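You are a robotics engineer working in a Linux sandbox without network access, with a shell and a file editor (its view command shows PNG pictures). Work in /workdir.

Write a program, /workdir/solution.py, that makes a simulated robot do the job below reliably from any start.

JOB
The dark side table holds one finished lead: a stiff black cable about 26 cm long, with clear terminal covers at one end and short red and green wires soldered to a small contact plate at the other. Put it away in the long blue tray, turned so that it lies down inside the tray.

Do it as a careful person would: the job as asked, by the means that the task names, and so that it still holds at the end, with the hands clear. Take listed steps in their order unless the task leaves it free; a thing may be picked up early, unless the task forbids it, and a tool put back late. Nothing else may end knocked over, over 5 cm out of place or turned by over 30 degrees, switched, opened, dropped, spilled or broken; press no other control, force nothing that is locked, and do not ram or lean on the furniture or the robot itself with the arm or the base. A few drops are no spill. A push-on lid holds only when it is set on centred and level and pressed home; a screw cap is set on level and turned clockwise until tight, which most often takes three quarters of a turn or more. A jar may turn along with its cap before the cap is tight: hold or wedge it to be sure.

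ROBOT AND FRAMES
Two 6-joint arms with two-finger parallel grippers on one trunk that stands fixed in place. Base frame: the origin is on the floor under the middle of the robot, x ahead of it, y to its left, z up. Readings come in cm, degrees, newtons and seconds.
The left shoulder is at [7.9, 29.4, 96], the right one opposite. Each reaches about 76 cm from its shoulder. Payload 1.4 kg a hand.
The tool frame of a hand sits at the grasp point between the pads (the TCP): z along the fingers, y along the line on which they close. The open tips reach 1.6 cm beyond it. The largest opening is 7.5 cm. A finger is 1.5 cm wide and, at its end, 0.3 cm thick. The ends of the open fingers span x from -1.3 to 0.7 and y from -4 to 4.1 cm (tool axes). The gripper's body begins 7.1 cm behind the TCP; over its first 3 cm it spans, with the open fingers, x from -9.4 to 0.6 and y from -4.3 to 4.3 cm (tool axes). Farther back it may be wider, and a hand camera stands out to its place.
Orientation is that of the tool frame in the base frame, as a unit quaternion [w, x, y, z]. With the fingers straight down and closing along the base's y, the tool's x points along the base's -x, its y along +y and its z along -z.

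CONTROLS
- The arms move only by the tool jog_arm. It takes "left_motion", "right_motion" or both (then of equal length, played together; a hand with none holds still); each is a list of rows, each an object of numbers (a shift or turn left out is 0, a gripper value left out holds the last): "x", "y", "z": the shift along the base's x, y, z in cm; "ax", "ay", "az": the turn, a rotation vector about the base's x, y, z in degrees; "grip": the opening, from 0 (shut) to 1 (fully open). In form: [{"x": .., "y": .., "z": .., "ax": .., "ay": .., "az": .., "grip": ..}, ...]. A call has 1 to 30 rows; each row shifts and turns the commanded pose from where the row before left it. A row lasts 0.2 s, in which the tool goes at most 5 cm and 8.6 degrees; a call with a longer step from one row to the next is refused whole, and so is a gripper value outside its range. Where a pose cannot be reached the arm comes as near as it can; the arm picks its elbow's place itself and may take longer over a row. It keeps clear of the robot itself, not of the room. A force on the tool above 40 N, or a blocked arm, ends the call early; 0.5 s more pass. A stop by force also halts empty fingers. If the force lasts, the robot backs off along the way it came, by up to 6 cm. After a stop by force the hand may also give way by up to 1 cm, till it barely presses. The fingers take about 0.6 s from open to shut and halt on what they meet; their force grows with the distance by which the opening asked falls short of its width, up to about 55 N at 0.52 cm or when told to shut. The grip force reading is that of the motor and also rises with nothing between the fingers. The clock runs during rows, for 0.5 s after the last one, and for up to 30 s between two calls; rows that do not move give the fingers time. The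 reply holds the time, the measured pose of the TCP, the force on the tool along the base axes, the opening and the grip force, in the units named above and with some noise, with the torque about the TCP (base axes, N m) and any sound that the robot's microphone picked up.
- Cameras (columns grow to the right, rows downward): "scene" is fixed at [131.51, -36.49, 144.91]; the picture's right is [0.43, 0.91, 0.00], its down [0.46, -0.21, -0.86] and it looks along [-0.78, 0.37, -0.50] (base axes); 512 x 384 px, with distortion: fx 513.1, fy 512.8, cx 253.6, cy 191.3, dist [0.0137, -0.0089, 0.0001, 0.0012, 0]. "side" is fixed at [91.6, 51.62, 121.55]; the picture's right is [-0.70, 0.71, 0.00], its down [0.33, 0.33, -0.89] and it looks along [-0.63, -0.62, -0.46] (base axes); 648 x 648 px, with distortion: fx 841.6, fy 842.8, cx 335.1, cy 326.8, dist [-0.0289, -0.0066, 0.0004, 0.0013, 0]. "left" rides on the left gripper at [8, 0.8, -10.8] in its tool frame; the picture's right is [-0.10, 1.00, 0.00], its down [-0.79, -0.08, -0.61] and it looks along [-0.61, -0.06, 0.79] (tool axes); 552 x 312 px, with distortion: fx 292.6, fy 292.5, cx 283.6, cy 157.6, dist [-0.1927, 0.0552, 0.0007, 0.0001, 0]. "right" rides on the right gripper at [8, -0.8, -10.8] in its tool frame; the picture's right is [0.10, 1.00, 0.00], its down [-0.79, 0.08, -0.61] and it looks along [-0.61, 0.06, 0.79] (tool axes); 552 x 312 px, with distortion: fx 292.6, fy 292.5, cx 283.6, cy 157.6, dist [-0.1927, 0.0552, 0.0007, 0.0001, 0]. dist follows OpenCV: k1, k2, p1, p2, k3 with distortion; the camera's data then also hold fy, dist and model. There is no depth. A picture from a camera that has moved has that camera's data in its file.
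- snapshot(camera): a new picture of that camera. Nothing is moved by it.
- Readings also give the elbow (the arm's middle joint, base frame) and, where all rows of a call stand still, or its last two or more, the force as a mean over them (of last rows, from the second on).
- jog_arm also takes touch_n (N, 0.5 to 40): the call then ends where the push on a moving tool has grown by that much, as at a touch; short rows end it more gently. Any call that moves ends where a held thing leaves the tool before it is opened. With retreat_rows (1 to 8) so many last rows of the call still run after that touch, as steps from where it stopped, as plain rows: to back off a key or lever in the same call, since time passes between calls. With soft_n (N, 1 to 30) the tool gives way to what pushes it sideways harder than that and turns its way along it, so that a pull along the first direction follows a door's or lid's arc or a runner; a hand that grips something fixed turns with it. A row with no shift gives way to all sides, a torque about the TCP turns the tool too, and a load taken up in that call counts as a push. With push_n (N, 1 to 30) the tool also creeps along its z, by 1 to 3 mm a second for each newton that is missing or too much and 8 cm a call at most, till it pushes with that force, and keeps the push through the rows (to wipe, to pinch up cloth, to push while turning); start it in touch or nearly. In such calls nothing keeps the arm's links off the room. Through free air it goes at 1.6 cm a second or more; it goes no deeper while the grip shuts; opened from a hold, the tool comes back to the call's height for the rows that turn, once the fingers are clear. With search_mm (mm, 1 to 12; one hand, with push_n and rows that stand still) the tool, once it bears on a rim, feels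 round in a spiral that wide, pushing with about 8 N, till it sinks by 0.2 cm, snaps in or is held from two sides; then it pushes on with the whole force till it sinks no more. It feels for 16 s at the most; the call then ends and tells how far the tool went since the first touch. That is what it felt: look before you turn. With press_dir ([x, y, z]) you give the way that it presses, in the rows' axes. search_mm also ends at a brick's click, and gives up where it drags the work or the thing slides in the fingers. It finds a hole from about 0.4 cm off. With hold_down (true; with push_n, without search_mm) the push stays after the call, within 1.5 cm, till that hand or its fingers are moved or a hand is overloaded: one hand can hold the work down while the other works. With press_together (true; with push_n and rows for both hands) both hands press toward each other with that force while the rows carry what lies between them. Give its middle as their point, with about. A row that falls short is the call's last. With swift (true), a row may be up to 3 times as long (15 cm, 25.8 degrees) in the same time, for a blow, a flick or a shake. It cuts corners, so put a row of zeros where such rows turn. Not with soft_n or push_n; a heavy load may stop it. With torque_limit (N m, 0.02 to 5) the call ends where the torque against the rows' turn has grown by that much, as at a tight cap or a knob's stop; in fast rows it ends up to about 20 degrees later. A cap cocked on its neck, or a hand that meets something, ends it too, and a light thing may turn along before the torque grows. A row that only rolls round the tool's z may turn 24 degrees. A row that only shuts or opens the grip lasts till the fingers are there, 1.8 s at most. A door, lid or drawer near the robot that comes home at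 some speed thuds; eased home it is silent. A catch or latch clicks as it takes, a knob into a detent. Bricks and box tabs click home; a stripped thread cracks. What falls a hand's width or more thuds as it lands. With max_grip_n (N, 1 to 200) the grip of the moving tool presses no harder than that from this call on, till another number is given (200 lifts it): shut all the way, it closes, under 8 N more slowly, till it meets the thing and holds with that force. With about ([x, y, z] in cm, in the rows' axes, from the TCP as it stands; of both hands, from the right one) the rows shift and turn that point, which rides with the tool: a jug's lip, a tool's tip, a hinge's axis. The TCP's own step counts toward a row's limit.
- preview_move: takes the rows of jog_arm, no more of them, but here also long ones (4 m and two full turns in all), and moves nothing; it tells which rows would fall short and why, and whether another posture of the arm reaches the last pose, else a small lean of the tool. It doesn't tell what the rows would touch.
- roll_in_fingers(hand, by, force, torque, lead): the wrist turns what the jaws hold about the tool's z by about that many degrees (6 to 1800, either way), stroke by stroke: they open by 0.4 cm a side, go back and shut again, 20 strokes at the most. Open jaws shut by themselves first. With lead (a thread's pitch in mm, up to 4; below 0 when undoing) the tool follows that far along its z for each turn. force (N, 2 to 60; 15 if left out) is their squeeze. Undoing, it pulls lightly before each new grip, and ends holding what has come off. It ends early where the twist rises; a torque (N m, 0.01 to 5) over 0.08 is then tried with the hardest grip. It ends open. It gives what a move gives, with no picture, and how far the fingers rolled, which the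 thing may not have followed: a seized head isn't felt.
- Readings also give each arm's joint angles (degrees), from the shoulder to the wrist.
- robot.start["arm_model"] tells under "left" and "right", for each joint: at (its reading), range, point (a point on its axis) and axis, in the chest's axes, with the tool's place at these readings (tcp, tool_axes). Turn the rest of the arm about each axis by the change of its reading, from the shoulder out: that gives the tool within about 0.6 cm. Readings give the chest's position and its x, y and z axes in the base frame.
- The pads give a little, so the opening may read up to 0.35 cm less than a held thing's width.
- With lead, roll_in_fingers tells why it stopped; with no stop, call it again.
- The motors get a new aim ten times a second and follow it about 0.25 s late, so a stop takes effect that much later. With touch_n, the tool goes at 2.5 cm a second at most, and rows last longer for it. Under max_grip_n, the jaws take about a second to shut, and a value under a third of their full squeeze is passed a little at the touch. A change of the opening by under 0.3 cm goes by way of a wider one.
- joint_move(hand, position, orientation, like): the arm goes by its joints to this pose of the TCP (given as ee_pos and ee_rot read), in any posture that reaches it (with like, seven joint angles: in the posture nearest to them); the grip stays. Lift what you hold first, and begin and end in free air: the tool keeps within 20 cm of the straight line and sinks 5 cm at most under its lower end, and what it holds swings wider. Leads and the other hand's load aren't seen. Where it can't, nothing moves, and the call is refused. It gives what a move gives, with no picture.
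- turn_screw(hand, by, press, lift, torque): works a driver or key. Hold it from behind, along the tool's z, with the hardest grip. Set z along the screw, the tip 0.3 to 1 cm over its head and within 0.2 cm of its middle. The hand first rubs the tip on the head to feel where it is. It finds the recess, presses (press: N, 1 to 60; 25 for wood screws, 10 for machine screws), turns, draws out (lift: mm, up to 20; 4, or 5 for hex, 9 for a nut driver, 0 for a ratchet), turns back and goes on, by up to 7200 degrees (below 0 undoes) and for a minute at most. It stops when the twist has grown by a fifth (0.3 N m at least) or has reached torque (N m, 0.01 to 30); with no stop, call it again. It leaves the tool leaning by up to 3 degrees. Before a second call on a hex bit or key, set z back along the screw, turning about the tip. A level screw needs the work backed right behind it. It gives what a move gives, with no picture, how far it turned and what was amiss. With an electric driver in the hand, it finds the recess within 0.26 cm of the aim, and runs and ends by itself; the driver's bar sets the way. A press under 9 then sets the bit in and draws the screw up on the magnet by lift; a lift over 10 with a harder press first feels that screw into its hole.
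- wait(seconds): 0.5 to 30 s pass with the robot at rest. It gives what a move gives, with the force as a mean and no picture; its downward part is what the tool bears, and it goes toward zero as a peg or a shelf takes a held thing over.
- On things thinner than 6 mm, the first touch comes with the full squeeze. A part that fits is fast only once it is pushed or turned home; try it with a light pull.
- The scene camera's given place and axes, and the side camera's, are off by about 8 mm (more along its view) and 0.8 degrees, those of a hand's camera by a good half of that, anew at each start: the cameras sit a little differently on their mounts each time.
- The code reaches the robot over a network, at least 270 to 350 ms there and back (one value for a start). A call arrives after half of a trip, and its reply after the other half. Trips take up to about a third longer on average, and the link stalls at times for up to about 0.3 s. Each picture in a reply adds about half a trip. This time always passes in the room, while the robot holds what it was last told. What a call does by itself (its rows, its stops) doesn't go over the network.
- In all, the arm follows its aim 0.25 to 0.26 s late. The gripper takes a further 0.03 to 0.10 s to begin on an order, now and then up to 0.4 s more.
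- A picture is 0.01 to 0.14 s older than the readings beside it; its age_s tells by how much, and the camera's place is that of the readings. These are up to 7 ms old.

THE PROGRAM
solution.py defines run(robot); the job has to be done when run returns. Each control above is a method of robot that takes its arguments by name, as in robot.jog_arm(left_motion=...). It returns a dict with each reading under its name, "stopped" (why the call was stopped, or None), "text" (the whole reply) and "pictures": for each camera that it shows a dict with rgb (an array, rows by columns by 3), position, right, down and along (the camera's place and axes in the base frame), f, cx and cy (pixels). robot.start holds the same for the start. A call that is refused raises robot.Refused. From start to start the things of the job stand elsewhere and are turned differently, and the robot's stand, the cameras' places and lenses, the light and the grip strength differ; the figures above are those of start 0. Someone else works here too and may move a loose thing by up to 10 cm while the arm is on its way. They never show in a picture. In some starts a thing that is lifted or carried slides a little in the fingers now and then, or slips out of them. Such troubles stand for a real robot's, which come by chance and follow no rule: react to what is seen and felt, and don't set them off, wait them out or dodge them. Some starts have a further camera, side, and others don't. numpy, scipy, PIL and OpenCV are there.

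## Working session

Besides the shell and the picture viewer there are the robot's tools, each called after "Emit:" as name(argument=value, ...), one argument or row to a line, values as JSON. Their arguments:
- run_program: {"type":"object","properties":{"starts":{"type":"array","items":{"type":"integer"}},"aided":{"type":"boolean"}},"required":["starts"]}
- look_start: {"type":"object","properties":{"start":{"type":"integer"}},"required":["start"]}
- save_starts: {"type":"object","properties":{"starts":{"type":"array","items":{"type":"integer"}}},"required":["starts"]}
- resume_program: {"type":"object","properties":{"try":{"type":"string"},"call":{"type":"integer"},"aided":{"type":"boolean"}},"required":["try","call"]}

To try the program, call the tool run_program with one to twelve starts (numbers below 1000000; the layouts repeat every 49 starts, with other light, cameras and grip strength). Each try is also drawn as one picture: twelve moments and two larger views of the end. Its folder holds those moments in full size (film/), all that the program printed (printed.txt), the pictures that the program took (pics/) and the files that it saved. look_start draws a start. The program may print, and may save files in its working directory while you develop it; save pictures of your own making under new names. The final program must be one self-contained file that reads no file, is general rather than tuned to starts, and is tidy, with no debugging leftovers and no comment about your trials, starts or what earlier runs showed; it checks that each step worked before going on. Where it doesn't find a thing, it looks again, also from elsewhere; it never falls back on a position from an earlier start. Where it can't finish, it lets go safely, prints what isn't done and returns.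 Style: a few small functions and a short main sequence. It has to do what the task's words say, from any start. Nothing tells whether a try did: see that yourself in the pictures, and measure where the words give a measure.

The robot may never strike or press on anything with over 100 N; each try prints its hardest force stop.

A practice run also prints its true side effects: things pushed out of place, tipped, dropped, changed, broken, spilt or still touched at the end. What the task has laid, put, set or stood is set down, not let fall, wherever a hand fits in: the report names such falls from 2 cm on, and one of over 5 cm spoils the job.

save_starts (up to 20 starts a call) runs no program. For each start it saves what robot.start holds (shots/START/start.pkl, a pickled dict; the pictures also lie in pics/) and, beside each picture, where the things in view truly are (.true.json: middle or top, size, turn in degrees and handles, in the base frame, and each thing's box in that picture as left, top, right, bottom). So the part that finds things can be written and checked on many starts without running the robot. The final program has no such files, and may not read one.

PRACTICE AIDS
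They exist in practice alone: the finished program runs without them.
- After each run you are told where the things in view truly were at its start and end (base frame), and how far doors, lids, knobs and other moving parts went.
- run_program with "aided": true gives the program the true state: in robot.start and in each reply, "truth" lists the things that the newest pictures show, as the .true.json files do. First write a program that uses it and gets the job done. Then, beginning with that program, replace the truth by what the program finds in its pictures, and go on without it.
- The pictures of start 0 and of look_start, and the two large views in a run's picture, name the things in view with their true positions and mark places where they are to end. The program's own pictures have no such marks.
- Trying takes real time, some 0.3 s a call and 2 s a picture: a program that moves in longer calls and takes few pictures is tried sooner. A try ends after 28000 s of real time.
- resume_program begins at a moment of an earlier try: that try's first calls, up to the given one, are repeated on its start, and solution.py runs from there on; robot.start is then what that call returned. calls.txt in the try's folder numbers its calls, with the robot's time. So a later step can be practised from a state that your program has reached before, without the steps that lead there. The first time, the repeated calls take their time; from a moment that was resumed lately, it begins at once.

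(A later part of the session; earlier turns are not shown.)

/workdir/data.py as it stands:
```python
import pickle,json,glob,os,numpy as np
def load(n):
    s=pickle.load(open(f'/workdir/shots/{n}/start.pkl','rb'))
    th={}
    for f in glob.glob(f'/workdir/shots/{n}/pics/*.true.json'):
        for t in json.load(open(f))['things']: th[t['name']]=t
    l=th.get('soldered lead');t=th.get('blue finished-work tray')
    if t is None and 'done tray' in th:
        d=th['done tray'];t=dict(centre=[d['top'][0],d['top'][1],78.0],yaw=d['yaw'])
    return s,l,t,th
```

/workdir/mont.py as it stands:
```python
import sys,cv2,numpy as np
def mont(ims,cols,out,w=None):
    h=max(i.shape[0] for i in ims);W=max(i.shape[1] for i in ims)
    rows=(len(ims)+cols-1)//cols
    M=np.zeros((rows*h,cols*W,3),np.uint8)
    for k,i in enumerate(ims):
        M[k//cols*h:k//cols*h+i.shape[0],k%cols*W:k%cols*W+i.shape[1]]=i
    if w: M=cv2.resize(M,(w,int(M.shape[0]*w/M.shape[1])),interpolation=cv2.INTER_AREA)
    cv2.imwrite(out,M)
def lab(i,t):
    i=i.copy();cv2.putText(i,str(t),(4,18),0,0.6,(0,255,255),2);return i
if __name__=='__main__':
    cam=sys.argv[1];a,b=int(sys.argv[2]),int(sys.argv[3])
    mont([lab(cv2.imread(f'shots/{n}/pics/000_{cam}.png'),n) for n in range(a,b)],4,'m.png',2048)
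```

Emit:
run_program(
  starts=[0],
  aided=true,
)

```text
start 0: the program ran to its end; ended at 50 s after 41 calls; force stops 0; side effects: soldered lead was let fall 4 cm into its place; picture: runs/004_start0/film.png
truly, at the start (base frame, cm): soldered lead middle [51.3, 9.5, 77.2], turned -135.0 degrees; done tray top [58.8, -4.0, 76.4], turned -131.0 degrees; spare notched contact plate middle [45.5, -33.9, 85.7], turned -135.0 degrees; rubber grommet middle [40.5, -38.9, 85.5], turned -135.0 degrees; top left small parts cabinet drawer middle [53.2, -32.4, 87.0], slid to 0.0 (shut 0.0, open 12.5); top second small parts cabinet drawer middle [48.6, -37.0, 87.0], slid to 0.0 (shut 0.0, open 12.5); spare notched contact plate middle [48.4, -36.7, 85.7], turned -110.0 degrees; rubber grommet middle [43.4, -40.0, 85.5], turned -135.0 degrees; sponge middle [31.8, -24.7, 63.6]; blue finished-work tray middle [58.8, -4.0, 78.0], turned -131.0 degrees; top third small parts cabinet drawer middle [44.1, -41.5, 87.0], slid to 0.0 (shut 0.0, open 12.5); second left small parts cabinet drawer middle [53.2, -32.4, 79.7], slid to 0.0 (shut 0.0, open 12.5); second second small parts cabinet drawer middle [48.6, -37.0, 79.7], slid to 0.0 (shut 0.0, open 12.5); rubber grommet middle [44.5, -42.8, 85.5], turned -135.0 degrees; top right small parts cabinet drawer middle [39.5, -46.1, 87.0], slid to 0.0 (shut 0.0, open 12.5); spare notched contact plate middle [51.2, -39.5, 85.7], turned -85.0 degrees
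truly, at the end (base frame, cm): soldered lead middle [57.1, -3.1, 77.6], turned -128.0 degrees; done tray top [58.8, -4.0, 76.4], turned -131.0 degrees; blue finished-work tray middle [58.8, -4.0, 78.0], turned -131.0 degrees; second left small parts cabinet drawer middle [53.2, -32.4, 79.7], slid to 0.0 (shut 0.0, open 12.5); kitchen scale tare button middle [73.1, -28.6, 77.9], slid to -0.0 (shut 0.0, open 0.2); third left small parts cabinet drawer middle [53.2, -32.4, 72.4], slid to 0.0 (shut 0.0, open 12.5); continuity tester middle [84.1, -6.3, 77.9], turned -135.0 degrees; third second small parts cabinet drawer middle [48.6, -37.0, 72.4], slid to 0.0 (shut 0.0, open 12.5); bottom left small parts cabinet drawer middle [53.2, -32.4, 65.1], slid to 0.0 (shut 0.0, open 12.5); tester key middle [89.2, -6.4, 80.0], slid to -0.0 (shut 0.0, open 0.3); kitchen scale middle [83.1, -30.7, 76.9], turned -135.0 degrees; bottom second small parts cabinet drawer middle [48.6, -37.0, 65.1], slid to 0.0 (shut 0.0, open 12.5); sponge middle [31.8, -24.7, 63.6]; bottom third small parts cabinet drawer middle [44.1, -41.5, 65.1], slid to 0.0 (shut 0.0, open 12.5)
truly, parts that move: top left small parts cabinet drawer slides from 0 (shut) to 125 (open) mm: 0 at the start, 0 to 0 on the way, 0 at the end; top second small parts cabinet drawer slides from 0 (shut) to 125 (open) mm: 0 at the start, 0 to 0 on the way, 0 at the end; top third small parts cabinet drawer slides from 0 (shut) to 125 (open) mm: 0 at the start, 0 to 0 on the way, 0 at the end; second left small parts cabinet drawer slides from 0 (shut) to 125 (open) mm: 0 at the start, 0 to 0 on the way, 0 at the end; second second small parts cabinet drawer slides from 0 (shut) to 125 (open) mm: 0 at the start, 0 to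 0 on the way, 0 at the end; top right small parts cabinet drawer slides from 0 (shut) to 125 (open) mm: 0 at the start, 0 to 0 on the way, 0 at the end; second third small parts cabinet drawer slides from 0 (shut) to 125 (open) mm: 0 at the start, 0 to 0 on the way, 0 at the end; third left small parts cabinet drawer slides from 0 (shut) to 125 (open) mm: 0 at the start, 0 to 0 on the way, 0 at the end
]
down 30.5 [49.97, 8.38, 78.35] [1.5, 1.7, 7.2] 4.49 0.1 None []
t: 30.5
left_ee_pos: [27.99, 42.09, 100.08]
left_ee_rot: [0.0, -0.003, 1.0, 0.003]
left_force: [-1.8, -1.7, -1.1]
left_mean force: [-1.13, -0.94, -0.9]
left_torque: [0.07, 0.01, 0.01]
left_opening: 7.5
left_grasp_force: 0.0
left_joint angles: [-24.4, 3.9, 0.0, 95.8, 80.1, 90.4, -24.2]
left_elbow: [9.38, 31.63, 122.29]
right_ee_pos: [49.97, 8.38, 78.35]
right_ee_rot: [0.203, -0.376, 0.9, 0.085]
right_force: [1.5, 1.7, 7.2]
right_mean force: [0.19, 0.23, 7.2]
right_torque: [-0.19, 0.0, -0.01]
right_opening: 4.49
right_grasp_force: 0.1
right_joint angles: [40.9, 70.9, 0.0, 39.0, 44.8, 88.1, -4.0]
right_elbow: [26.55, -12.24, 104.57]
right joints allow a turn about the tool's z of: [120.0, -110.0]
chest position: [-0.01, -0.02, 96.0]
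chest axes: [[1.0, 0.0, 0.0002], [0.0, 1.0, 0.0001], [-0.0002, -0.0001, 1.0]]
shut 33.1 [50.49, 8.23, 78.37] [-2.4, -2.4, 6.3] 0.47 55.1 None []
up 35.9 [50.02, 8.01, 83.09] [-9.2, -7.8, -0.1] 0.47 55.2 None []
carry 39.6 [57.08, -5.08, 84.56] [-7.0, -2.5, -0.7] 0.47 55.2 None []
    err [-0.41  0.43  0.06] [-0.13  0.47 -0.22]
carry 40.8 [57.49, -5.35, 84.13] [8.5, 4.2, 0.9] 0.47 54.4 None []
    err [ 0.    0.16 -0.37] [-0.11  0.18  0.26]
touch 43.4 [57.37, -5.42, 84.22] [-0.9, -0.5, 0.6] 0.47 55.2 stopped in row 2 (right hand): the force on the tool changed by as much as was asked; the commanded pose now lies on the row's line, as far along as the tool got []
t: 43.4
left_ee_pos: [28.03, 42.11, 100.1]
left_ee_rot: [0.001, -0.003, 1.0, 0.004]
left_force: [-0.5, -1.0, -1.1]
left_torque: [0.0, 0.01, 0.0]
left_opening: 7.5
left_grasp_force: 0.0
left_joint angles: [-24.4, 3.9, 0.0, 95.7, 80.1, 90.4, -24.1]
left_elbow: [9.38, 31.63, 122.29]
right_ee_pos: [57.37, -5.42, 84.22]
right_ee_rot: [0.194, -0.406, 0.888, 0.09]
right_force: [-0.9, -0.5, 0.6]
right_torque: [-0.03, 0.03, 0.0]
right_opening: 0.47
right_grasp_force: 55.2
right_joint angles: [24.3, 66.9, 0.0, 33.1, 57.4, 79.8, -22.8]
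right_elbow: [29.97, -18.9, 106.43]
right joints allow a turn about the tool's z of: [140.0, -90.0]
chest position: [0.01, -0.01, 96.0]
chest axes: [[1.0, 0.0, 0.0], [0.0, 1.0, 0.0], [0.0, 0.0, 1.0]]
stopped in row 2 (right hand): the force on the tool changed by as much as was asked; the commanded pose now lies on the row's line, as far along as the tool got
open 45.9 [57.44, -5.46, 83.97] [-1.6, -0.3, -0.4] 2.65 0.1 None []
up 48.4 [54.3, -8.84, 95.65] [1.7, 1.2, -0.4] 2.65 0.1 None []
```

```bash
cd /workdir; ls runs/004_start0 runs/004_start0/*/; grep -E "^(park|over|hov|low|down|    err)" runs/004_start0/printed.txt; head -12 runs/004_start0/calls.txt | cut -c1-150
```

```text
runs/004_start0:
calls.txt
film
film.png
log.pkl
pics
printed.txt
solution.py

runs/004_start0/film/:
00_0s.png
01_6s.png
02_11s.png
03_17s.png
04_24s.png
05_31s.png
06_36s.png
07_37s.png
08_44s.png
09_49s.png
10_49s.png
11_50s.png

runs/004_start0/pics/:
000_left.json
000_left.png
000_right.json
000_right.png
000_scene.json
000_scene.png
000_side.json
000_side.png
003_right.json
003_right.png
007_right.json
007_right.png
011_right.json
011_right.png
014_right.json
014_right.png
015_side.json
015_side.png
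028_right.json
028_right.png
029_side.json
029_side.png
031_right.json
031_right.png
034_right.json
034_right.png
035_side.json
035_side.png
036_scene.json
036_scene.png
039_right.json
039_right.png
040_side.json
040_side.png
043_right.json
043_right.png
044_side.json
044_side.png
047_right.json
047_right.png
049_scene.json
049_scene.png
park 2.4 [27.94, 42.06, 100.01] [-3.1, -2.5, -2.0] 7.5 0.0 None []
    err [-0.06  0.06  0.01] [0.34 0.11 0.23]
over 4.0 [34.19, -6.65, 97.14] [-9.3, -5.9, -4.1] 7.49 0.1 None []
    err [-9.81 -0.65  1.14] [  3.14  -5.99 -21.77]
over 5.7 [34.56, -6.44, 96.9] [-8.1, -6.5, -3.8] 7.49 0.1 None []
    err [-9.44 -0.44  0.9 ] [  3.24  -6.06 -20.96]
over2 7.3 [40.74, -7.28, 94.26] [-11.4, -7.9, -3.9] 7.49 0.1 None []
    err [-5.26  0.72  2.26] [ 0.14  0.29 -9.87]
hov 9.9 [46.98, 4.51, 86.62] [-3.1, -2.4, 0.8] 7.49 0.0 None []
    err [-0.08 -0.75  0.62] [-1.21  0.57 -0.67]
hov 11.0 [47.18, 5.35, 85.91] [2.5, 0.8, 2.4] 7.49 0.1 None []
    err [ 0.12  0.09 -0.09] [-0.4  -0.17 -0.05]
low 13.0 [49.75, 8.2, 80.05] [-12.5, -11.4, 1.2] 4.5 0.0 None []
    err [-0.14  0.11 -0.45] [-0.09  0.05  0.41]
low 14.1 [49.91, 8.25, 80.63] [5.2, 3.8, 0.4] 4.5 0.2 None []
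    err [0.02 0.16 0.13] [-0.01 -0.15  0.39]
down 16.9 [49.99, 8.26, 80.49] [0.4, 0.5, 0.4] 4.5 0.1 None []
down 18.6 [49.76, 8.09, 79.54] [-0.8, -1.1, 1.6] 4.5 0.0 None []
down 20.3 [49.94, 8.22, 79.39] [0.8, 0.9, 1.3] 4.5 0.0 None []
down 22.0 [49.85, 8.21, 78.86] [-4.8, -4.0, 1.3] 4.5 0.1 None []
down 23.6 [49.97, 8.36, 78.48] [-0.6, -1.7, 2.2] 4.5 0.1 None []
down 25.4 [49.99, 8.36, 78.47] [5.3, 5.0, 3.5] 4.5 0.1 None []
down 27.1 [49.95, 8.37, 78.42] [1.4, 1.4, 4.9] 4.5 0.1 None []
down 28.8 [49.98, 8.34, 78.4] [4.3, 4.0, 6.3] 4.5 0.1 None []
down 30.5 [49.97, 8.38, 78.35] [1.5, 1.7, 7.2] 4.49 0.1 None []
    err [-0.41  0.43  0.06] [-0.13  0.47 -0.22]
    err [ 0.    0.16 -0.37] [-0.11  0.18  0.26]
1 2.4 s jog_arm
2 4.0 s jog_arm
3 4.3 s snapshot
4 5.7 s jog_arm
5 7.3 s jog_arm
6 7.7 s snapshot
7 9.9 s jog_arm
8 11.0 s jog_arm
9 11.3 s snapshot
10 13.0 s jog_arm
11 14.1 s jog_arm
12 14.4 s snapshot
```

View /workdir/runs/004_start0/film.png

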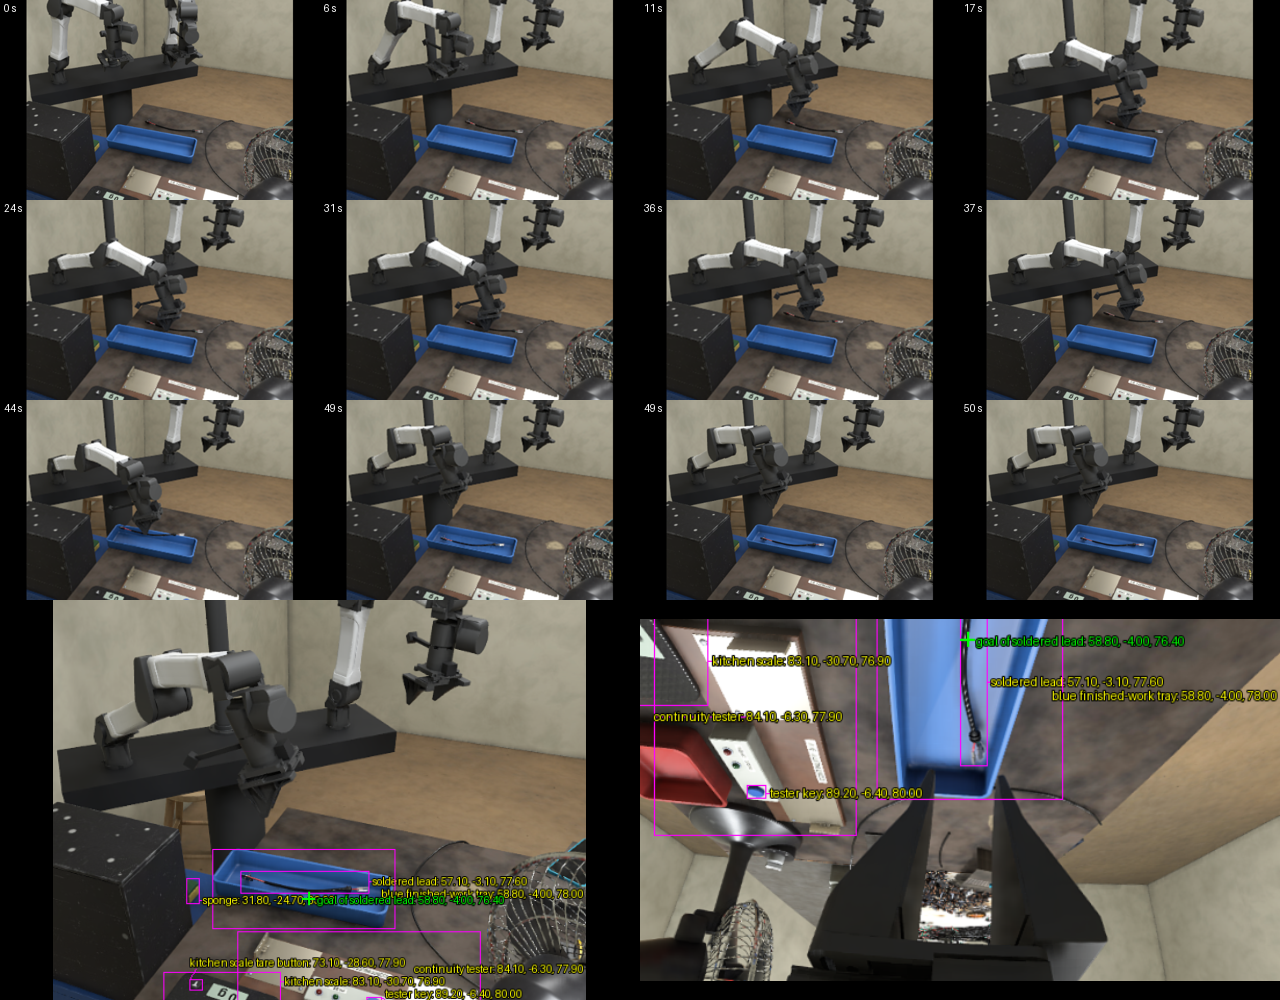

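```bash
cd /workdir; cat > showlog.py <<'E'
import pickle,sys,cv2,numpy as np
from mont import *
L=pickle.load(open(sys.argv[1]+'/log.pkl','rb'))
ims=[];ims2=[]
for r in L:
    for c,p in r['pictures'].items():
        im=lab(p['rgb'][...,::-1],r['tag'])
        (ims if c in('left','right') else ims2).append(im)
mont(ims,3,'m.png');
mont([i for i in ims2 if i.shape[0]==648],3,'m1.png',1650)
print(L[0].keys(), L[0]['text'][:300])
E
python3 showlog.py runs/004_start0
```

```text
dict_keys(['stopped', 'text', 'taken', 'truth', 'pictures', 'tag']) taken
```

View /workdir/m.png

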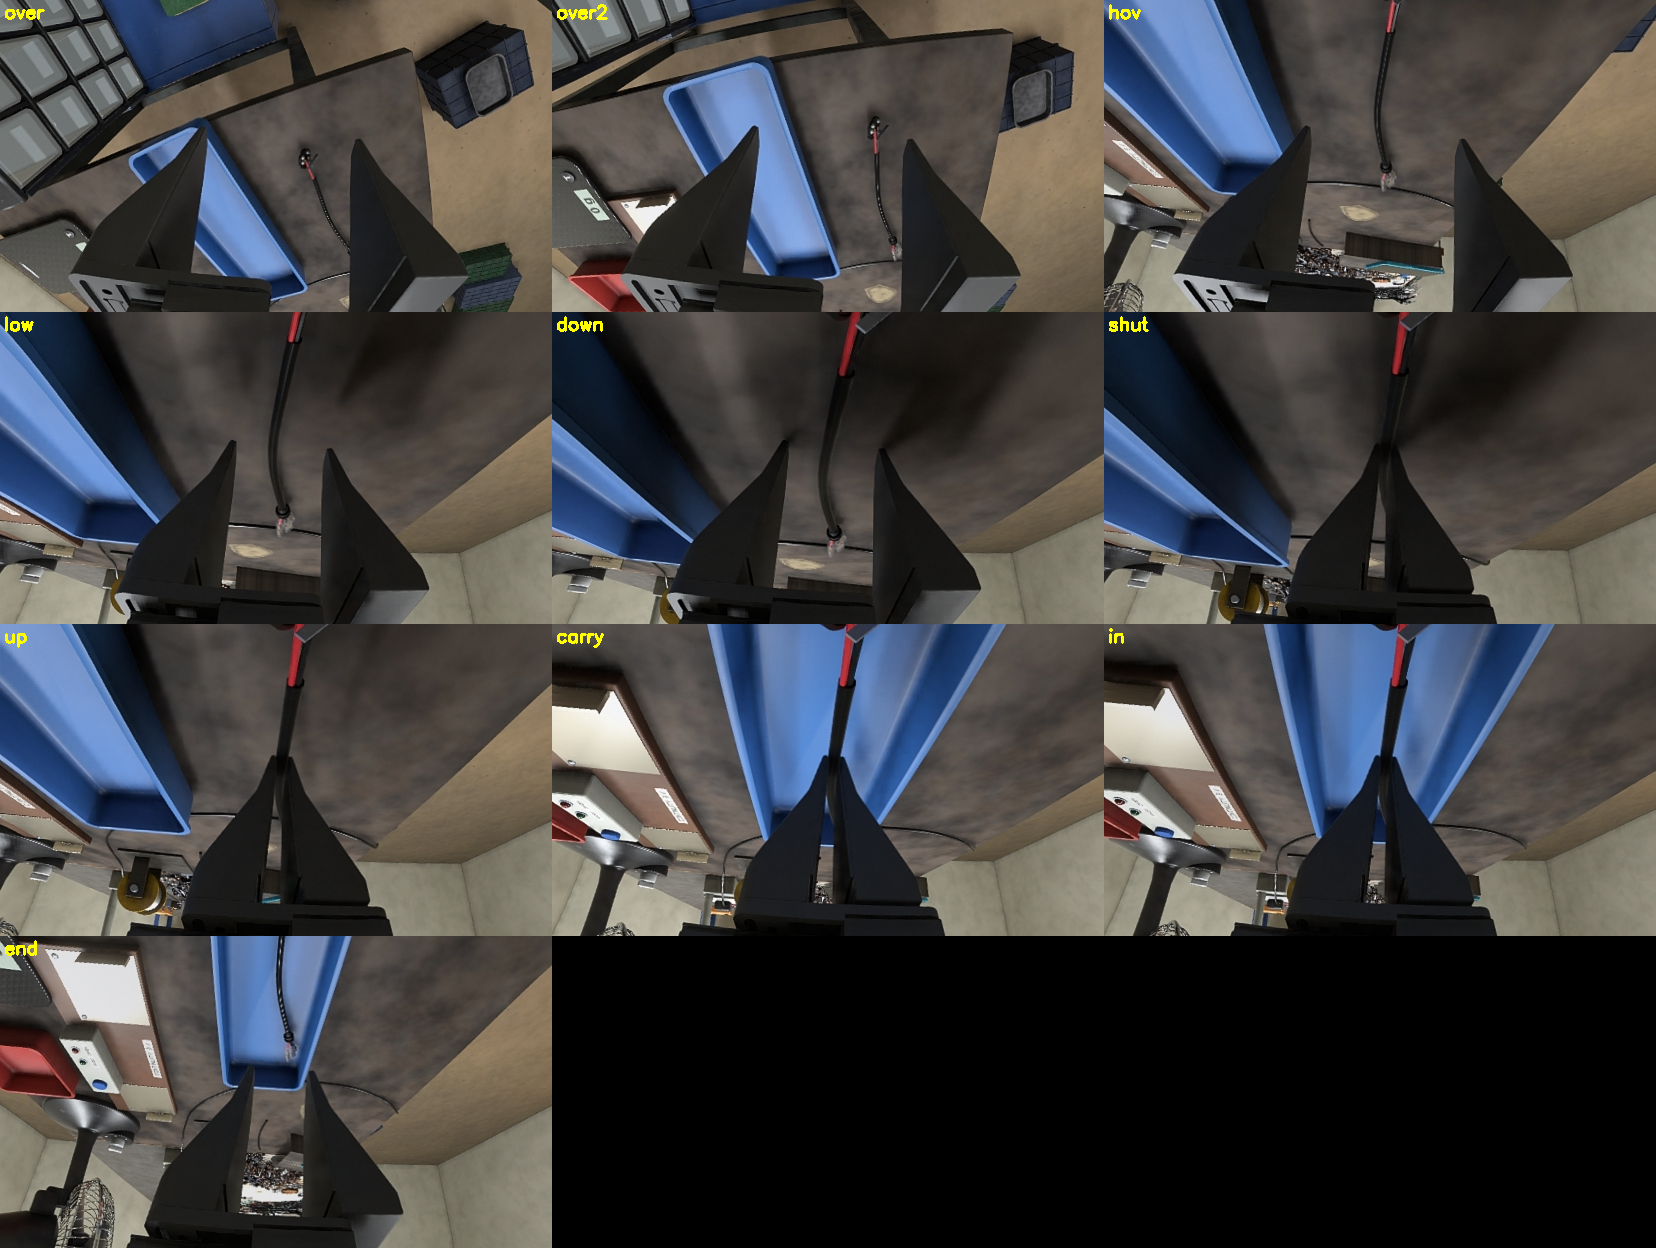

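View /workdir/m1.png

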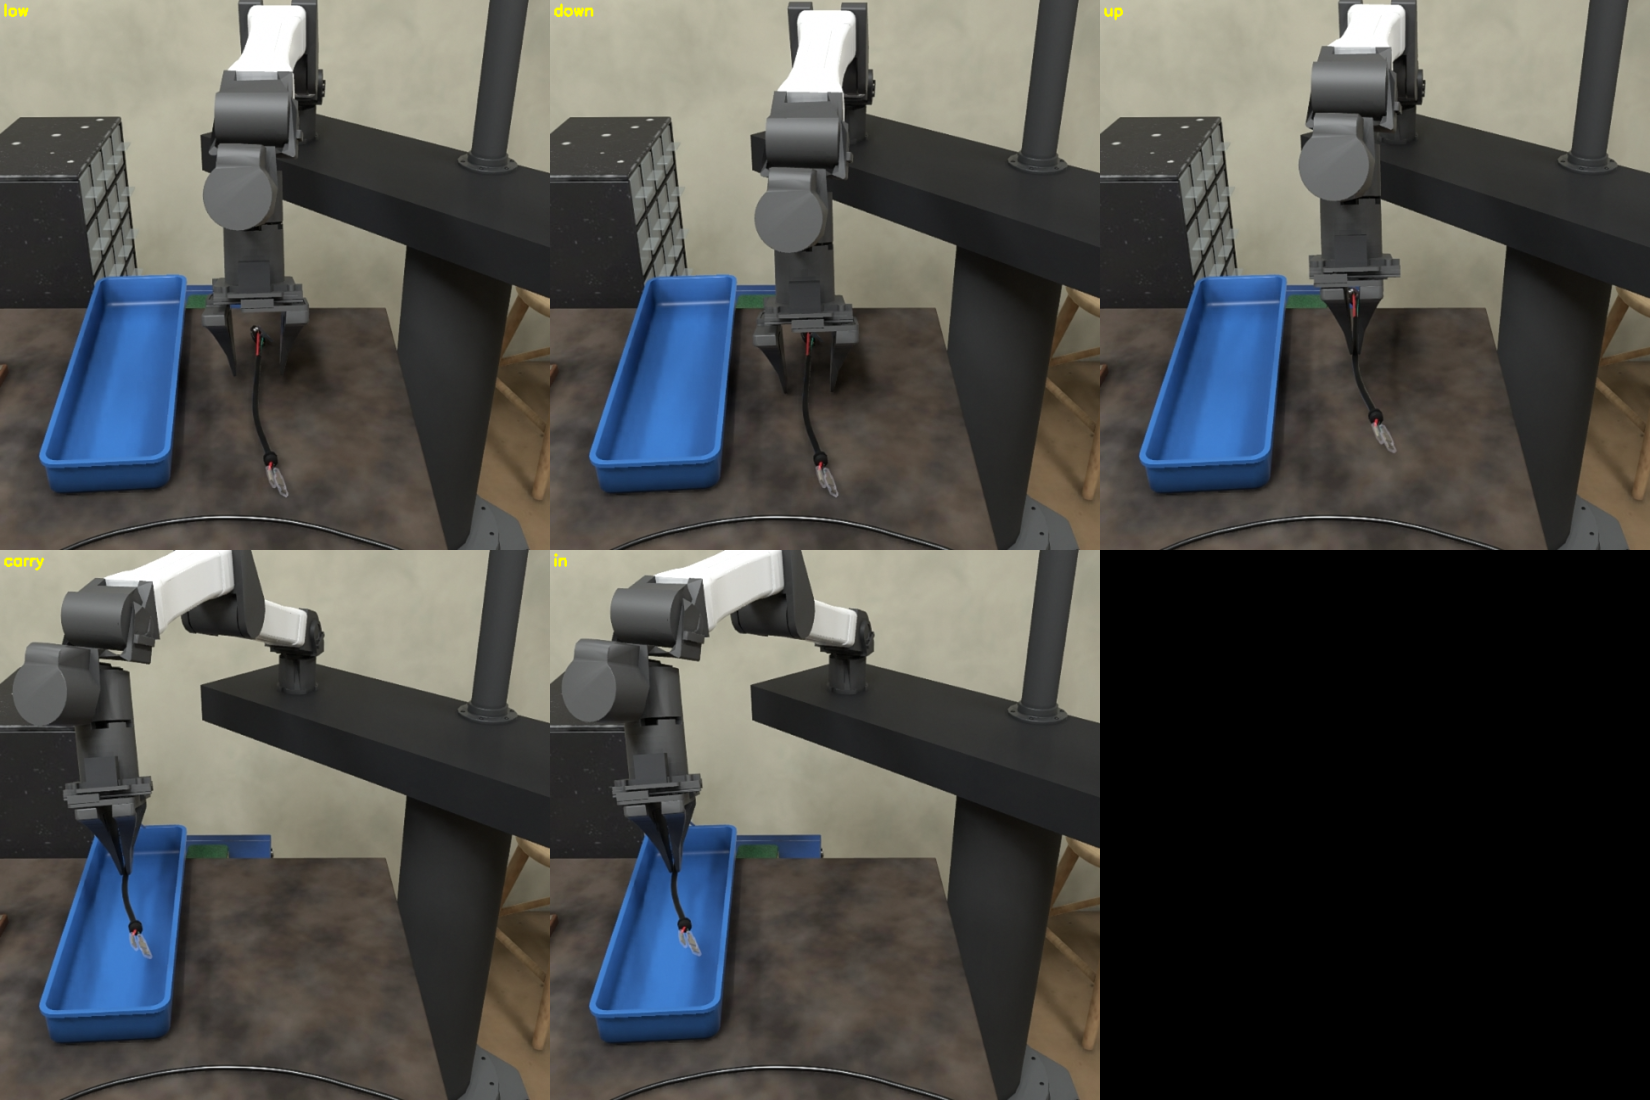

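```bash
cd /workdir; python3 - <<'E'
import pickle
L=pickle.load(open('runs/004_start0/log.pkl','rb'))
for r in L:
    for t in r['truth']:
        if t['name']=='soldered lead': print(r['tag'],t['centre'],t['yaw'],t['tilt'],t['foot_top_z'])
E
cat > vis0.py <<'E'
import numpy as np, cv2
from scipy.spatial.transform import Rotation as Rot
from scipy.ndimage import map_coordinates
from scipy.optimize import least_squares
def project(pic,P):
    d=P-pic['position']
    z=np.maximum(d@pic['along'],1e-3);x=d@pic['right']/z;y=d@pic['down']/z
    k1,k2,p1,p2,k3=pic['dist'];r=np.minimum(x*x+y*y,3)
    g=1+r*(k1+r*(k2+r*k3))
    return np.stack([pic['cx']+pic['f']*(x*g+2*p1*x*y+p2*(r+2*x*x)),pic['cy']+pic['fy']*(y*g+2*p2*x*y+p1*(r+2*y*y))],-1)
def topdown(pic,z,x0,y0,n,res,img=None):
    g=np.mgrid[0:n,0:n]*res
    P=np.stack([x0+g[0],y0+g[1],np.full((n,n),z)],-1)
    uv=project(pic,P).astype(np.float32)
    return cv2.remap(pic['rgb'] if img is None else img,uv,None,cv2.INTER_CUBIC)
E
python3 - <<'E'
from vis0 import *
from mont import *
import pickle
from data import *
L=pickle.load(open('runs/004_start0/log.pkl','rb'))
ims=[]
def local(pic,c,yaw,z,hx,hy,res=0.05):
    g=np.mgrid[-hy:hy:res,-hx:hx:res];a=np.radians(yaw)
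    P=np.stack([c[0]+g[1]*np.cos(a)+g[0]*np.sin(a),c[1]+g[1]*np.sin(a)-g[0]*np.cos(a),np.full(g[0].shape,z)],-1)
    im=cv2.remap(pic['rgb'],project(pic,P).astype(np.float32),None,cv2.INTER_CUBIC)[...,::-1].copy()
    for i in range(-hx,hx,2):
        for j in range(-hy,hy,2): cv2.circle(im,(int((i+hx)/res),int((j+hy)/res)),1 if i or j else 3,(0,255,255),-1)
    return im
for k in (0,1,2):
    p=L[k]['pictures']['right']
    ims.append(lab(local(p,[51.3,9.5],-135,77,20,6),L[k]['tag']))
for n,c in [(7,'left'),(14,'left'),(6,'left'),(45,'scene'),(15,'scene'),(33,'scene')]:
    s,l,t,_=load(n);ims.append(lab(local(s['pictures'][c],l['centre'],l['yaw'],77,20,6),f'{n}{c}'))
s,l,t,_=load(45);ims.append(local(s['pictures']['scene'],t['centre'],t['yaw'],80,20,8)[40:280])
mont(ims,2,'m.png')
E
```

```text
over [51.3, 9.5, 77.2] -135.0 55 [73.8, 80.6]
over2 [51.3, 9.5, 77.2] -135.0 55 [73.8, 80.6]
hov [51.3, 9.5, 77.2] -135.0 55 [73.8, 80.6]
low [51.3, 9.5, 77.2] -135.0 55 [73.8, 80.6]
low [51.3, 9.5, 77.2] -135.0 55 [73.8, 80.6]
down [51.3, 9.5, 77.2] -135.0 55 [73.8, 80.6]
down [51.3, 9.5, 77.2] -135.0 55 [73.8, 80.6]
shut [51.5, 9.4, 77.2] -133.0 53 [73.8, 80.7]
up [50.9, 9.2, 81.8] -133.0 53 [78.1, 85.5]
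up [50.9, 9.2, 81.8] -133.0 53 [78.1, 85.5]
up [50.9, 9.2, 81.8] -133.0 53 [78.1, 85.5]
carry [57.5, -3.5, 82.8] -128.0 51 [79.2, 86.5]
carry [57.5, -3.5, 82.8] -128.0 51 [79.2, 86.5]
in [57.6, -3.6, 83.1] -128.0 51 [79.5, 86.8]
in [57.6, -3.6, 83.1] -128.0 51 [79.5, 86.8]
end [57.1, -3.1, 77.6] -128.0 54 [74.2, 81.0]
end [57.1, -3.1, 77.6] -128.0 54 [74.2, 81.0]
```

View /workdir/m.png

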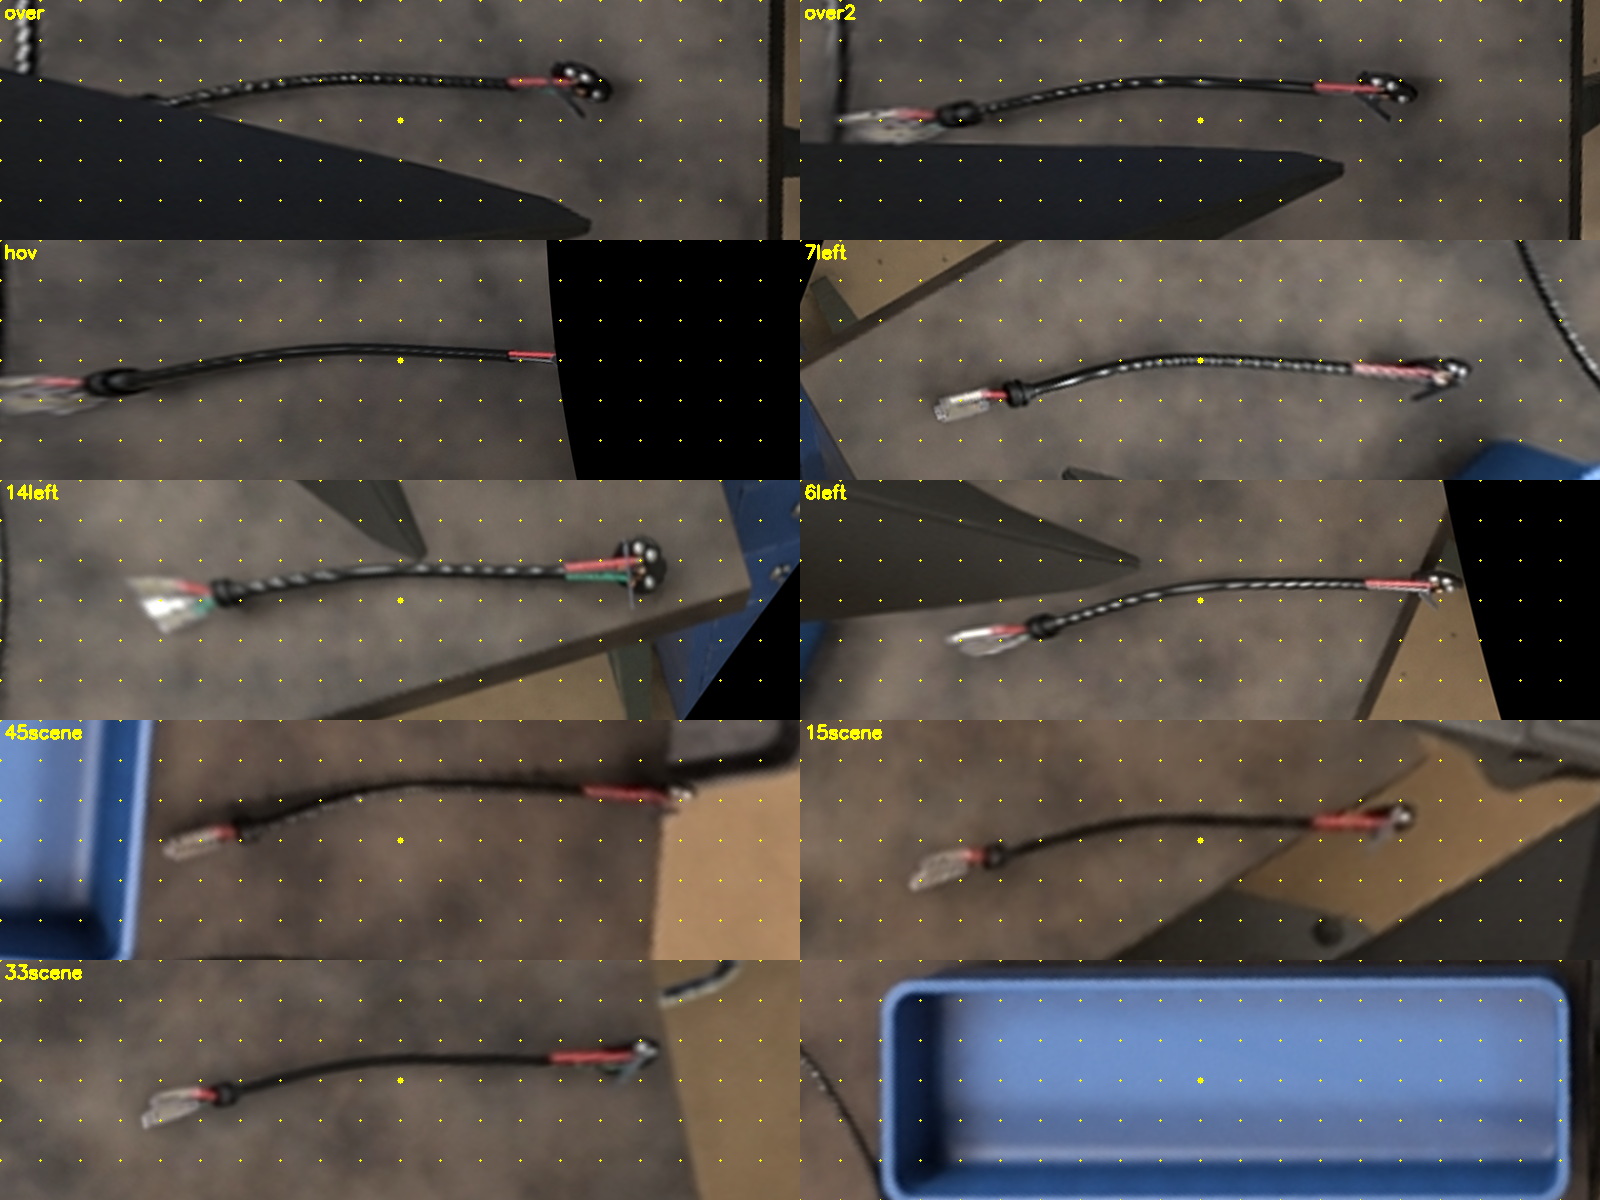

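```bash
cd /workdir; cat >> vis0.py <<'E'
def blue(pic):
    c=pic['rgb'].astype(np.float32)
    return np.clip(np.minimum(c[...,2],3*(c[...,2]-c[...,0])),0,None)
def outline(L=34.2,W=11.3,r=1.6):
    a,b=L/2,W/2;P=[];N=[]
    for s in (1,-1):
        for x in np.linspace(-a+r,a-r,24):P.append((x,s*b));N.append((0,s))
        for y in np.linspace(-b+r,b-r,12):P.append((s*a,y));N.append((s,0))
    return np.array(P),np.array(N,float)
def place(P,x,y,yaw,z):
    c,s=np.cos(np.radians(yaw)),np.sin(np.radians(yaw))
    return np.stack([x+c*P[...,0]-s*P[...,1],y+s*P[...,0]+c*P[...,1],z+0*P[...,0]],-1)
def moved(pic,d):
    R=Rot.from_rotvec(d[3:6],degrees=True).as_matrix()
    q=dict(pic);q['position']=pic['position']+d[:3]
    for k in('right','down','along'):q[k]=R@pic[k]
    return q
def samp(img,uv): return map_coordinates(img,[uv[...,1],uv[...,0]],order=1,cval=np.nan)
def campose(pic,t,size=False,prior=(1.5,4)):
    f=cv2.GaussianBlur(blue(pic),(0,0),0.6);P,N=outline();rng=np.random.default_rng(0)
    W=lambda P:place(P,t['centre'][0],t['centre'][1],t['yaw'],80)
    best=(-1,None);d0=np.zeros(8);d=d0[:6];sp=np.array([1.5,1.5,1.5,5,5,5.])
    A,B=W(P-.3*N),W(P+.3*N)
    for it in range(6):
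        for k in range(1200 if it==0 else 200):
            e=d+rng.normal(size=6)*sp*.6;q=moved(pic,e)
            s=np.nansum(np.clip(samp(f,project(q,A))-samp(f,project(q,B)),0,120))
            if s>best[0]:best=(s,e)
        d=best[1];sp=sp*.55
    d=np.r_[d,34.2,11.3]
    for w in (6,4,3,2):
        q=moved(pic,d);P,N=outline(d[6],d[7]);u=project(q,W(P));tg=project(q,W(P+.1*N[:,::-1]*[1,-1]))-u
        n=tg[:,::-1]*[1,-1];n/=np.linalg.norm(n,axis=1)[:,None];n*=np.sign(((project(q,W(P+.1*N))-u)*n).sum(1))[:,None]
        o=np.arange(-w,w+.01,.1);pts=u[:,None]+o[None,:,None]*n[:,None]
        g=np.nan_to_num(samp(f,pts-n[:,None])-samp(f,pts+n[:,None]));k=g.argmax(1);ok=g.max(1)>30
        e=u+o[k][:,None]*n
        def res(x):
            return np.r_[(((project(moved(pic,x),W(outline(x[6],x[7])[0]))-e)*n).sum(1))[ok]/.4,x[:3]/prior[0],x[3:6]/prior[1],(x[6:]-[34.2,11.3])/(1 if size else .01)]
        r=least_squares(res,d,loss='soft_l1');d=r.x
    return d,ok.sum(),np.median(abs(r.fun))*.4
E
cat > a1.py <<'E'
from vis0 import *
from data import *
np.set_printoptions(precision=2,suppress=True,linewidth=150)
L=pickle.load(open('runs/004_start0/log.pkl','rb'));s,l,t,_=load(0)
def tcp(p,h):
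    y=.8 if h=='left' else -.8;sg=1 if h=='left' else -1
    C=np.array([[-.1*sg,1,0],[-.79,-.08*sg,-.61],[-.61,-.06*sg,.79]]);R=np.array([p['right'],p['down'],p['along']]).T@C
    return p['position']-R@[8,y,-10.8]
for r in L:
    for c,p in r['pictures'].items():
        if c=='right':
            d,n,e=campose(p,t);print(r['tag'],d[:6],n,round(e,2),'tcp err',tcp(moved(p,d),c)-tcp(p,c))
S=[]
for n in range(12):
    s,l,t,_=load(n)
    d,k,e=campose(s['pictures']['side'],t,True,(.6,.6));S.append(d[6:])
    for c in('left','right'):
        p=s['pictures'][c];d,k,e=campose(p,t)
        if k>35:print(n,c,d[:6],k,round(e,2),'tcp err',tcp(moved(p,d),c)-tcp(p,c))
print(np.median(S,0),np.std(S,0))
E
time python3 a1.py
```

```text
over [-0.02 -0.9   0.68 -0.8   3.04  1.04] 54 0.1 tcp err [-0.68 -0.94  0.3 ]
over2 [-0.04 -1.05  0.51 -0.44  2.87  1.15] 58 0.2 tcp err [-0.69 -1.01  0.16]
hov [ 0.25 -1.29  0.33 -1.93  3.59  1.01] 26 0.06 tcp err [-0.34 -1.39 -0.44]
low [ 0.21 -1.24 -0.04 -2.34  3.19  1.01] 25 0.08 tcp err [-0.32 -1.38 -0.82]
down [ 0.89 -1.14 -0.35 -2.75  2.41  1.11] 20 0.07 tcp err [ 0.43 -1.32 -1.1 ]
shut [ 0.62 -0.76  0.05 -2.91  3.05 -0.01] 33 0.09 tcp err [ 0.27 -1.09 -0.81]
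up [ 0.36 -1.41 -0.21 -2.35  2.86  1.25] 35 0.1 tcp err [-0.17 -1.52 -0.96]
carry [-0.61 -0.48 -0.06 -3.58  0.37  1.52] 34 0.09 tcp err [-0.9  -0.72 -0.68]
in [-0.09 -1.13 -0.16 -1.32  2.78  1.55] 35 0.12 tcp err [-0.67 -1.1  -0.71]
end [ 0.18 -0.6   0.05 -1.45  3.15  1.7 ] 42 0.21 tcp err [-0.48 -0.57 -0.56]
0 left [0.15 0.13 1.52 2.19 1.73 0.2 ] 49 0.11 tcp err [-0.18  0.57  1.25]
0 right [-0.1  -0.99  1.17 -0.92  3.78  1.02] 60 0.09 tcp err [-0.85 -1.03  0.65]
1 left [0.16 0.17 0.7  3.79 1.05 2.8 ] 50 0.1 tcp err [-0.03  1.27  0.54]
1 right [ 1.25 -1.55  0.78 -2.58  5.56  4.77] 54 0.1 tcp err [ 0.09 -1.43  0.01]
2 left [-0.23 -0.05 -0.3  -0.34 -3.42  1.01] 36 0.1 tcp err [0.41 0.03 0.2 ]
2 right [-0.24 -0.75 -0.05  0.54  2.   -0.43] 72 0.18 tcp err [-0.61 -0.71 -0.32]
3 left [-0.45 -1.47  0.13 -1.15 -0.7   0.57] 46 0.08 tcp err [-0.31 -1.61  0.24]
3 right [-1.21  0.02 -0.04  0.55 -2.5   1.41] 60 0.09 tcp err [-0.77  0.32  0.32]
4 left [ 0.29  0.    0.55  0.1  -0.78  1.23] 49 0.19 tcp err [0.45 0.2  0.65]
4 right [-0.99  0.26 -0.53 -1.39 -2.49  0.5 ] 58 0.1 tcp err [-0.54  0.07 -0.19]
5 right [-0.26 -0.11  0.29 -0.6  -0.87 -2.76] 65 0.09 tcp err [-0.07 -0.61  0.4 ]
6 left [-1.21  0.22  0.19 -0.96 -1.67 -0.27] 50 0.12 tcp err [-0.9   0.    0.45]
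6 right [-0.03 -1.03  1.27 -3.16  1.85  1.58] 59 0.11 tcp err [-0.4  -1.42  0.98]
7 left [0.32 0.63 0.36 1.58 0.73 1.16] 51 0.1 tcp err [0.19 1.09 0.24]
7 right [ 0.39  1.12  0.48 -1.88  0.61 -5.5 ] 46 0.13 tcp err [ 0.3  -0.01  0.38]
8 left [ 0.05  0.54 -0.51 -1.11 -2.27 -2.17] 55 0.17 tcp err [ 0.43  0.02 -0.16]
8 right [-0.72 -0.1   0.74  0.81 -0.07 -1.13] 49 0.21 tcp err [-0.69 -0.11  0.77]
9 left [ 0.22  0.65  0.01 -1.2   1.49  1.98] 52 0.1 tcp err [-0.03  0.69 -0.18]
9 right [-0.39  0.28  0.85 -0.42 -0.36  1.28] 63 0.09 tcp err [-0.34  0.38  0.89]
10 left [-0.61  1.12  0.5  -1.1  -0.34 -2.99] 52 0.15 tcp err [-0.61  0.5   0.58]
10 right [ 0.63  0.58 -0.02 -0.15  0.91  0.54] 52 0.09 tcp err [ 0.45  0.63 -0.15]
11 left [ 0.35  0.25  0.82  1.92  1.38 -2.  ] 46 0.15 tcp err [0.06 0.34 0.61]
11 right [ 0.5  -0.5  -0.25  0.41  1.52 -1.87] 54 0.1 tcp err [ 0.24 -0.68 -0.45]
[34.18 11.23] [0.39 0.08]
real	0m34.854s
user	0m34.837s
sys	0m0.148s
```

```bash
cd /workdir; cat > a2.py <<'E'
from vis0 import *
from data import *
from mont import *
X=np.arange(-13,13.1,.5);Y=np.arange(-3,3,.1);Z=np.arange(-.5,4,.1)
G=np.stack(np.meshgrid(X,Y,Z,indexing='ij'),-1)
D=np.zeros(G.shape[:3]);Rd=D.copy();Gn=D.copy();N=D.copy()
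for n in range(49):
    s,l,t,_=load(n)
    if l['tilt']>56:continue
    for c in ('side','scene'):
        p=s['pictures'][c];d,k,e=campose(p,t,False,(1,.8))
        if k<60:continue
        q=moved(p,d);P=place(G,l['centre'][0],l['centre'][1],l['yaw'],76+G[...,2]);uv=project(q,P)
        rgb=p['rgb'].astype(np.float32);L=np.log(rgb.mean(2)+10);K=cv2.getStructuringElement(2,(17,17))
        a=samp(cv2.morphologyEx(L,cv2.MORPH_BLACKHAT,K),uv)
        D+=np.nan_to_num(a);N+=~np.isnan(a)
        Rd+=np.nan_to_num(samp(np.clip(rgb[...,0]-2*rgb[...,1]+np.minimum(rgb[...,1],rgb[...,2]),0,None),uv))
        Gn+=np.nan_to_num(samp(np.clip(rgb[...,1]-rgb[...,0],0,None)*(rgb[...,1]>rgb[...,2]),uv))
for i,x in enumerate(X):
    o=[]
    for V in (D,Rd,Gn):
        v=V[i]/N[i];j,k=np.unravel_index(v.argmax(),v.shape);o.append(f'{Y[j]:5.1f} {Z[k]:4.1f} {v.max():6.2f}')
    if i%2==0 or abs(x)>7:print(f'{x:5.1f}',' | '.join(o))
E
time python3 a2.py
```

```text
-13.0  -1.7 -0.5   0.17 |   0.8 -0.4   5.04 |  -2.0  3.6   0.91
-12.5  -1.6 -0.5   0.24 |   0.6 -0.1   5.57 |  -1.7  3.2   0.87
-12.0  -1.4 -0.5   0.29 |   0.4  0.2   6.53 |  -0.1 -0.5   1.52
-11.5  -1.3 -0.4   0.33 |   0.0  0.8   8.84 |  -0.3 -0.2   1.83
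-11.0  -1.1 -0.3   0.36 |  -0.2  1.2  16.29 |  -0.7  0.1   3.35
-10.5  -0.2  0.3   0.40 |  -0.3  1.3  31.92 |  -0.8  0.4   8.29
-10.0  -0.6  0.1   0.46 |  -0.4  1.3  39.21 |  -0.9  0.7  11.52
 -9.5  -0.5  0.3   0.71 |  -0.5  1.2  21.25 |  -1.0  0.9   8.96
 -9.0  -0.5  0.5   0.96 |  -0.7  1.9   9.21 |  -1.2  1.1   3.26
 -8.5  -0.3  0.5   0.95 |  -0.9  2.2   7.30 |  -1.3  1.4   2.41
 -8.0  -0.2  0.7   0.81 |  -1.0  2.3   6.25 |  -1.5  1.7   1.84
 -7.5  -0.1  0.7   0.80 |  -1.2  2.6   5.59 |  -1.7  1.9   1.65
 -7.0   0.1  0.7   0.80 |  -1.4  2.8   5.14 |  -1.9  2.2   1.60
 -6.0   0.3  0.6   0.85 |  -1.8  3.4   4.41 |  -2.3  2.8   1.51
 -5.0   0.6  0.5   0.86 |  -2.2  3.9   3.97 |  -2.7  3.3   1.39
 -4.0   0.8  0.4   0.88 |  -2.0  3.6   2.95 |  -3.0  3.9   1.27
 -3.0   1.0  0.3   0.89 |   2.9  0.2   2.69 |  -2.7  3.2   0.66
 -2.0   1.2  0.3   0.89 |   2.9 -0.3   2.74 |  -3.0  3.6   0.64
 -1.0   1.3  0.2   0.91 |   2.7  0.7   2.56 |  -3.0  3.9   0.22
  0.0   1.3  0.2   0.89 |   2.7 -0.0   2.46 |   1.4  0.3   0.07
  1.0   1.3  0.2   0.88 |  -0.7 -0.2   2.45 |  -2.8  3.9   0.58
  2.0   1.4  0.2   0.86 |   1.2  3.9   3.27 |  -2.7  3.9   0.65
  3.0   1.3  0.2   0.87 |   1.8  3.9   3.28 |  -2.6  3.9   0.85
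  4.0   1.3  0.3   0.88 |   1.1  3.9   4.10 |  -2.1  3.5   0.92
  5.0   1.3  0.3   0.87 |  -0.5 -0.5   5.49 |  -0.5  3.9   1.16
  6.0   1.3  0.4   0.88 |   2.6  2.3   6.32 |  -0.3  3.6   1.30
  7.0   1.3  0.5   0.88 |   0.5  0.4   8.44 |   1.7 -0.3   1.85
  7.5   1.3  0.6   0.85 |   1.3  0.9  12.96 |   1.6 -0.1   2.73
  8.0   1.2  0.6   0.45 |   1.4  1.1  41.89 |   1.2  0.5   4.48
  8.5   0.8  1.4   0.34 |   1.4  1.1  51.73 |   1.1  0.7   8.91
  9.0   1.0  1.1   0.40 |   1.4  1.3  50.59 |   1.1  0.7  10.09
  9.5   1.0  1.2   0.47 |   1.3  1.3  48.65 |   0.9  1.0  10.70
 10.0   1.4  0.9   0.58 |   1.3  1.5  44.54 |   0.8  1.1  11.71
 10.5   1.9  1.5   0.84 |   1.4  1.5  39.12 |   0.7  1.3   8.48
 11.0   1.6  1.1   0.81 |   1.4  1.6  32.53 |   1.7  0.3   3.69
 11.5   1.3  1.0   0.95 |   1.3  1.6  15.33 |   1.9  0.1   2.91
 12.0   1.4  1.2   0.95 |   1.2  0.8   7.60 |   2.1 -0.1   3.02
 12.5   1.4  1.2   0.79 |   2.7  0.1   7.09 |   2.1 -0.1   2.98
 13.0   1.3  1.2   0.39 |   2.8  0.1   6.92 |   2.4 -0.4   2.82
real	0m50.539s
user	0m49.993s
sys	0m0.348s
```

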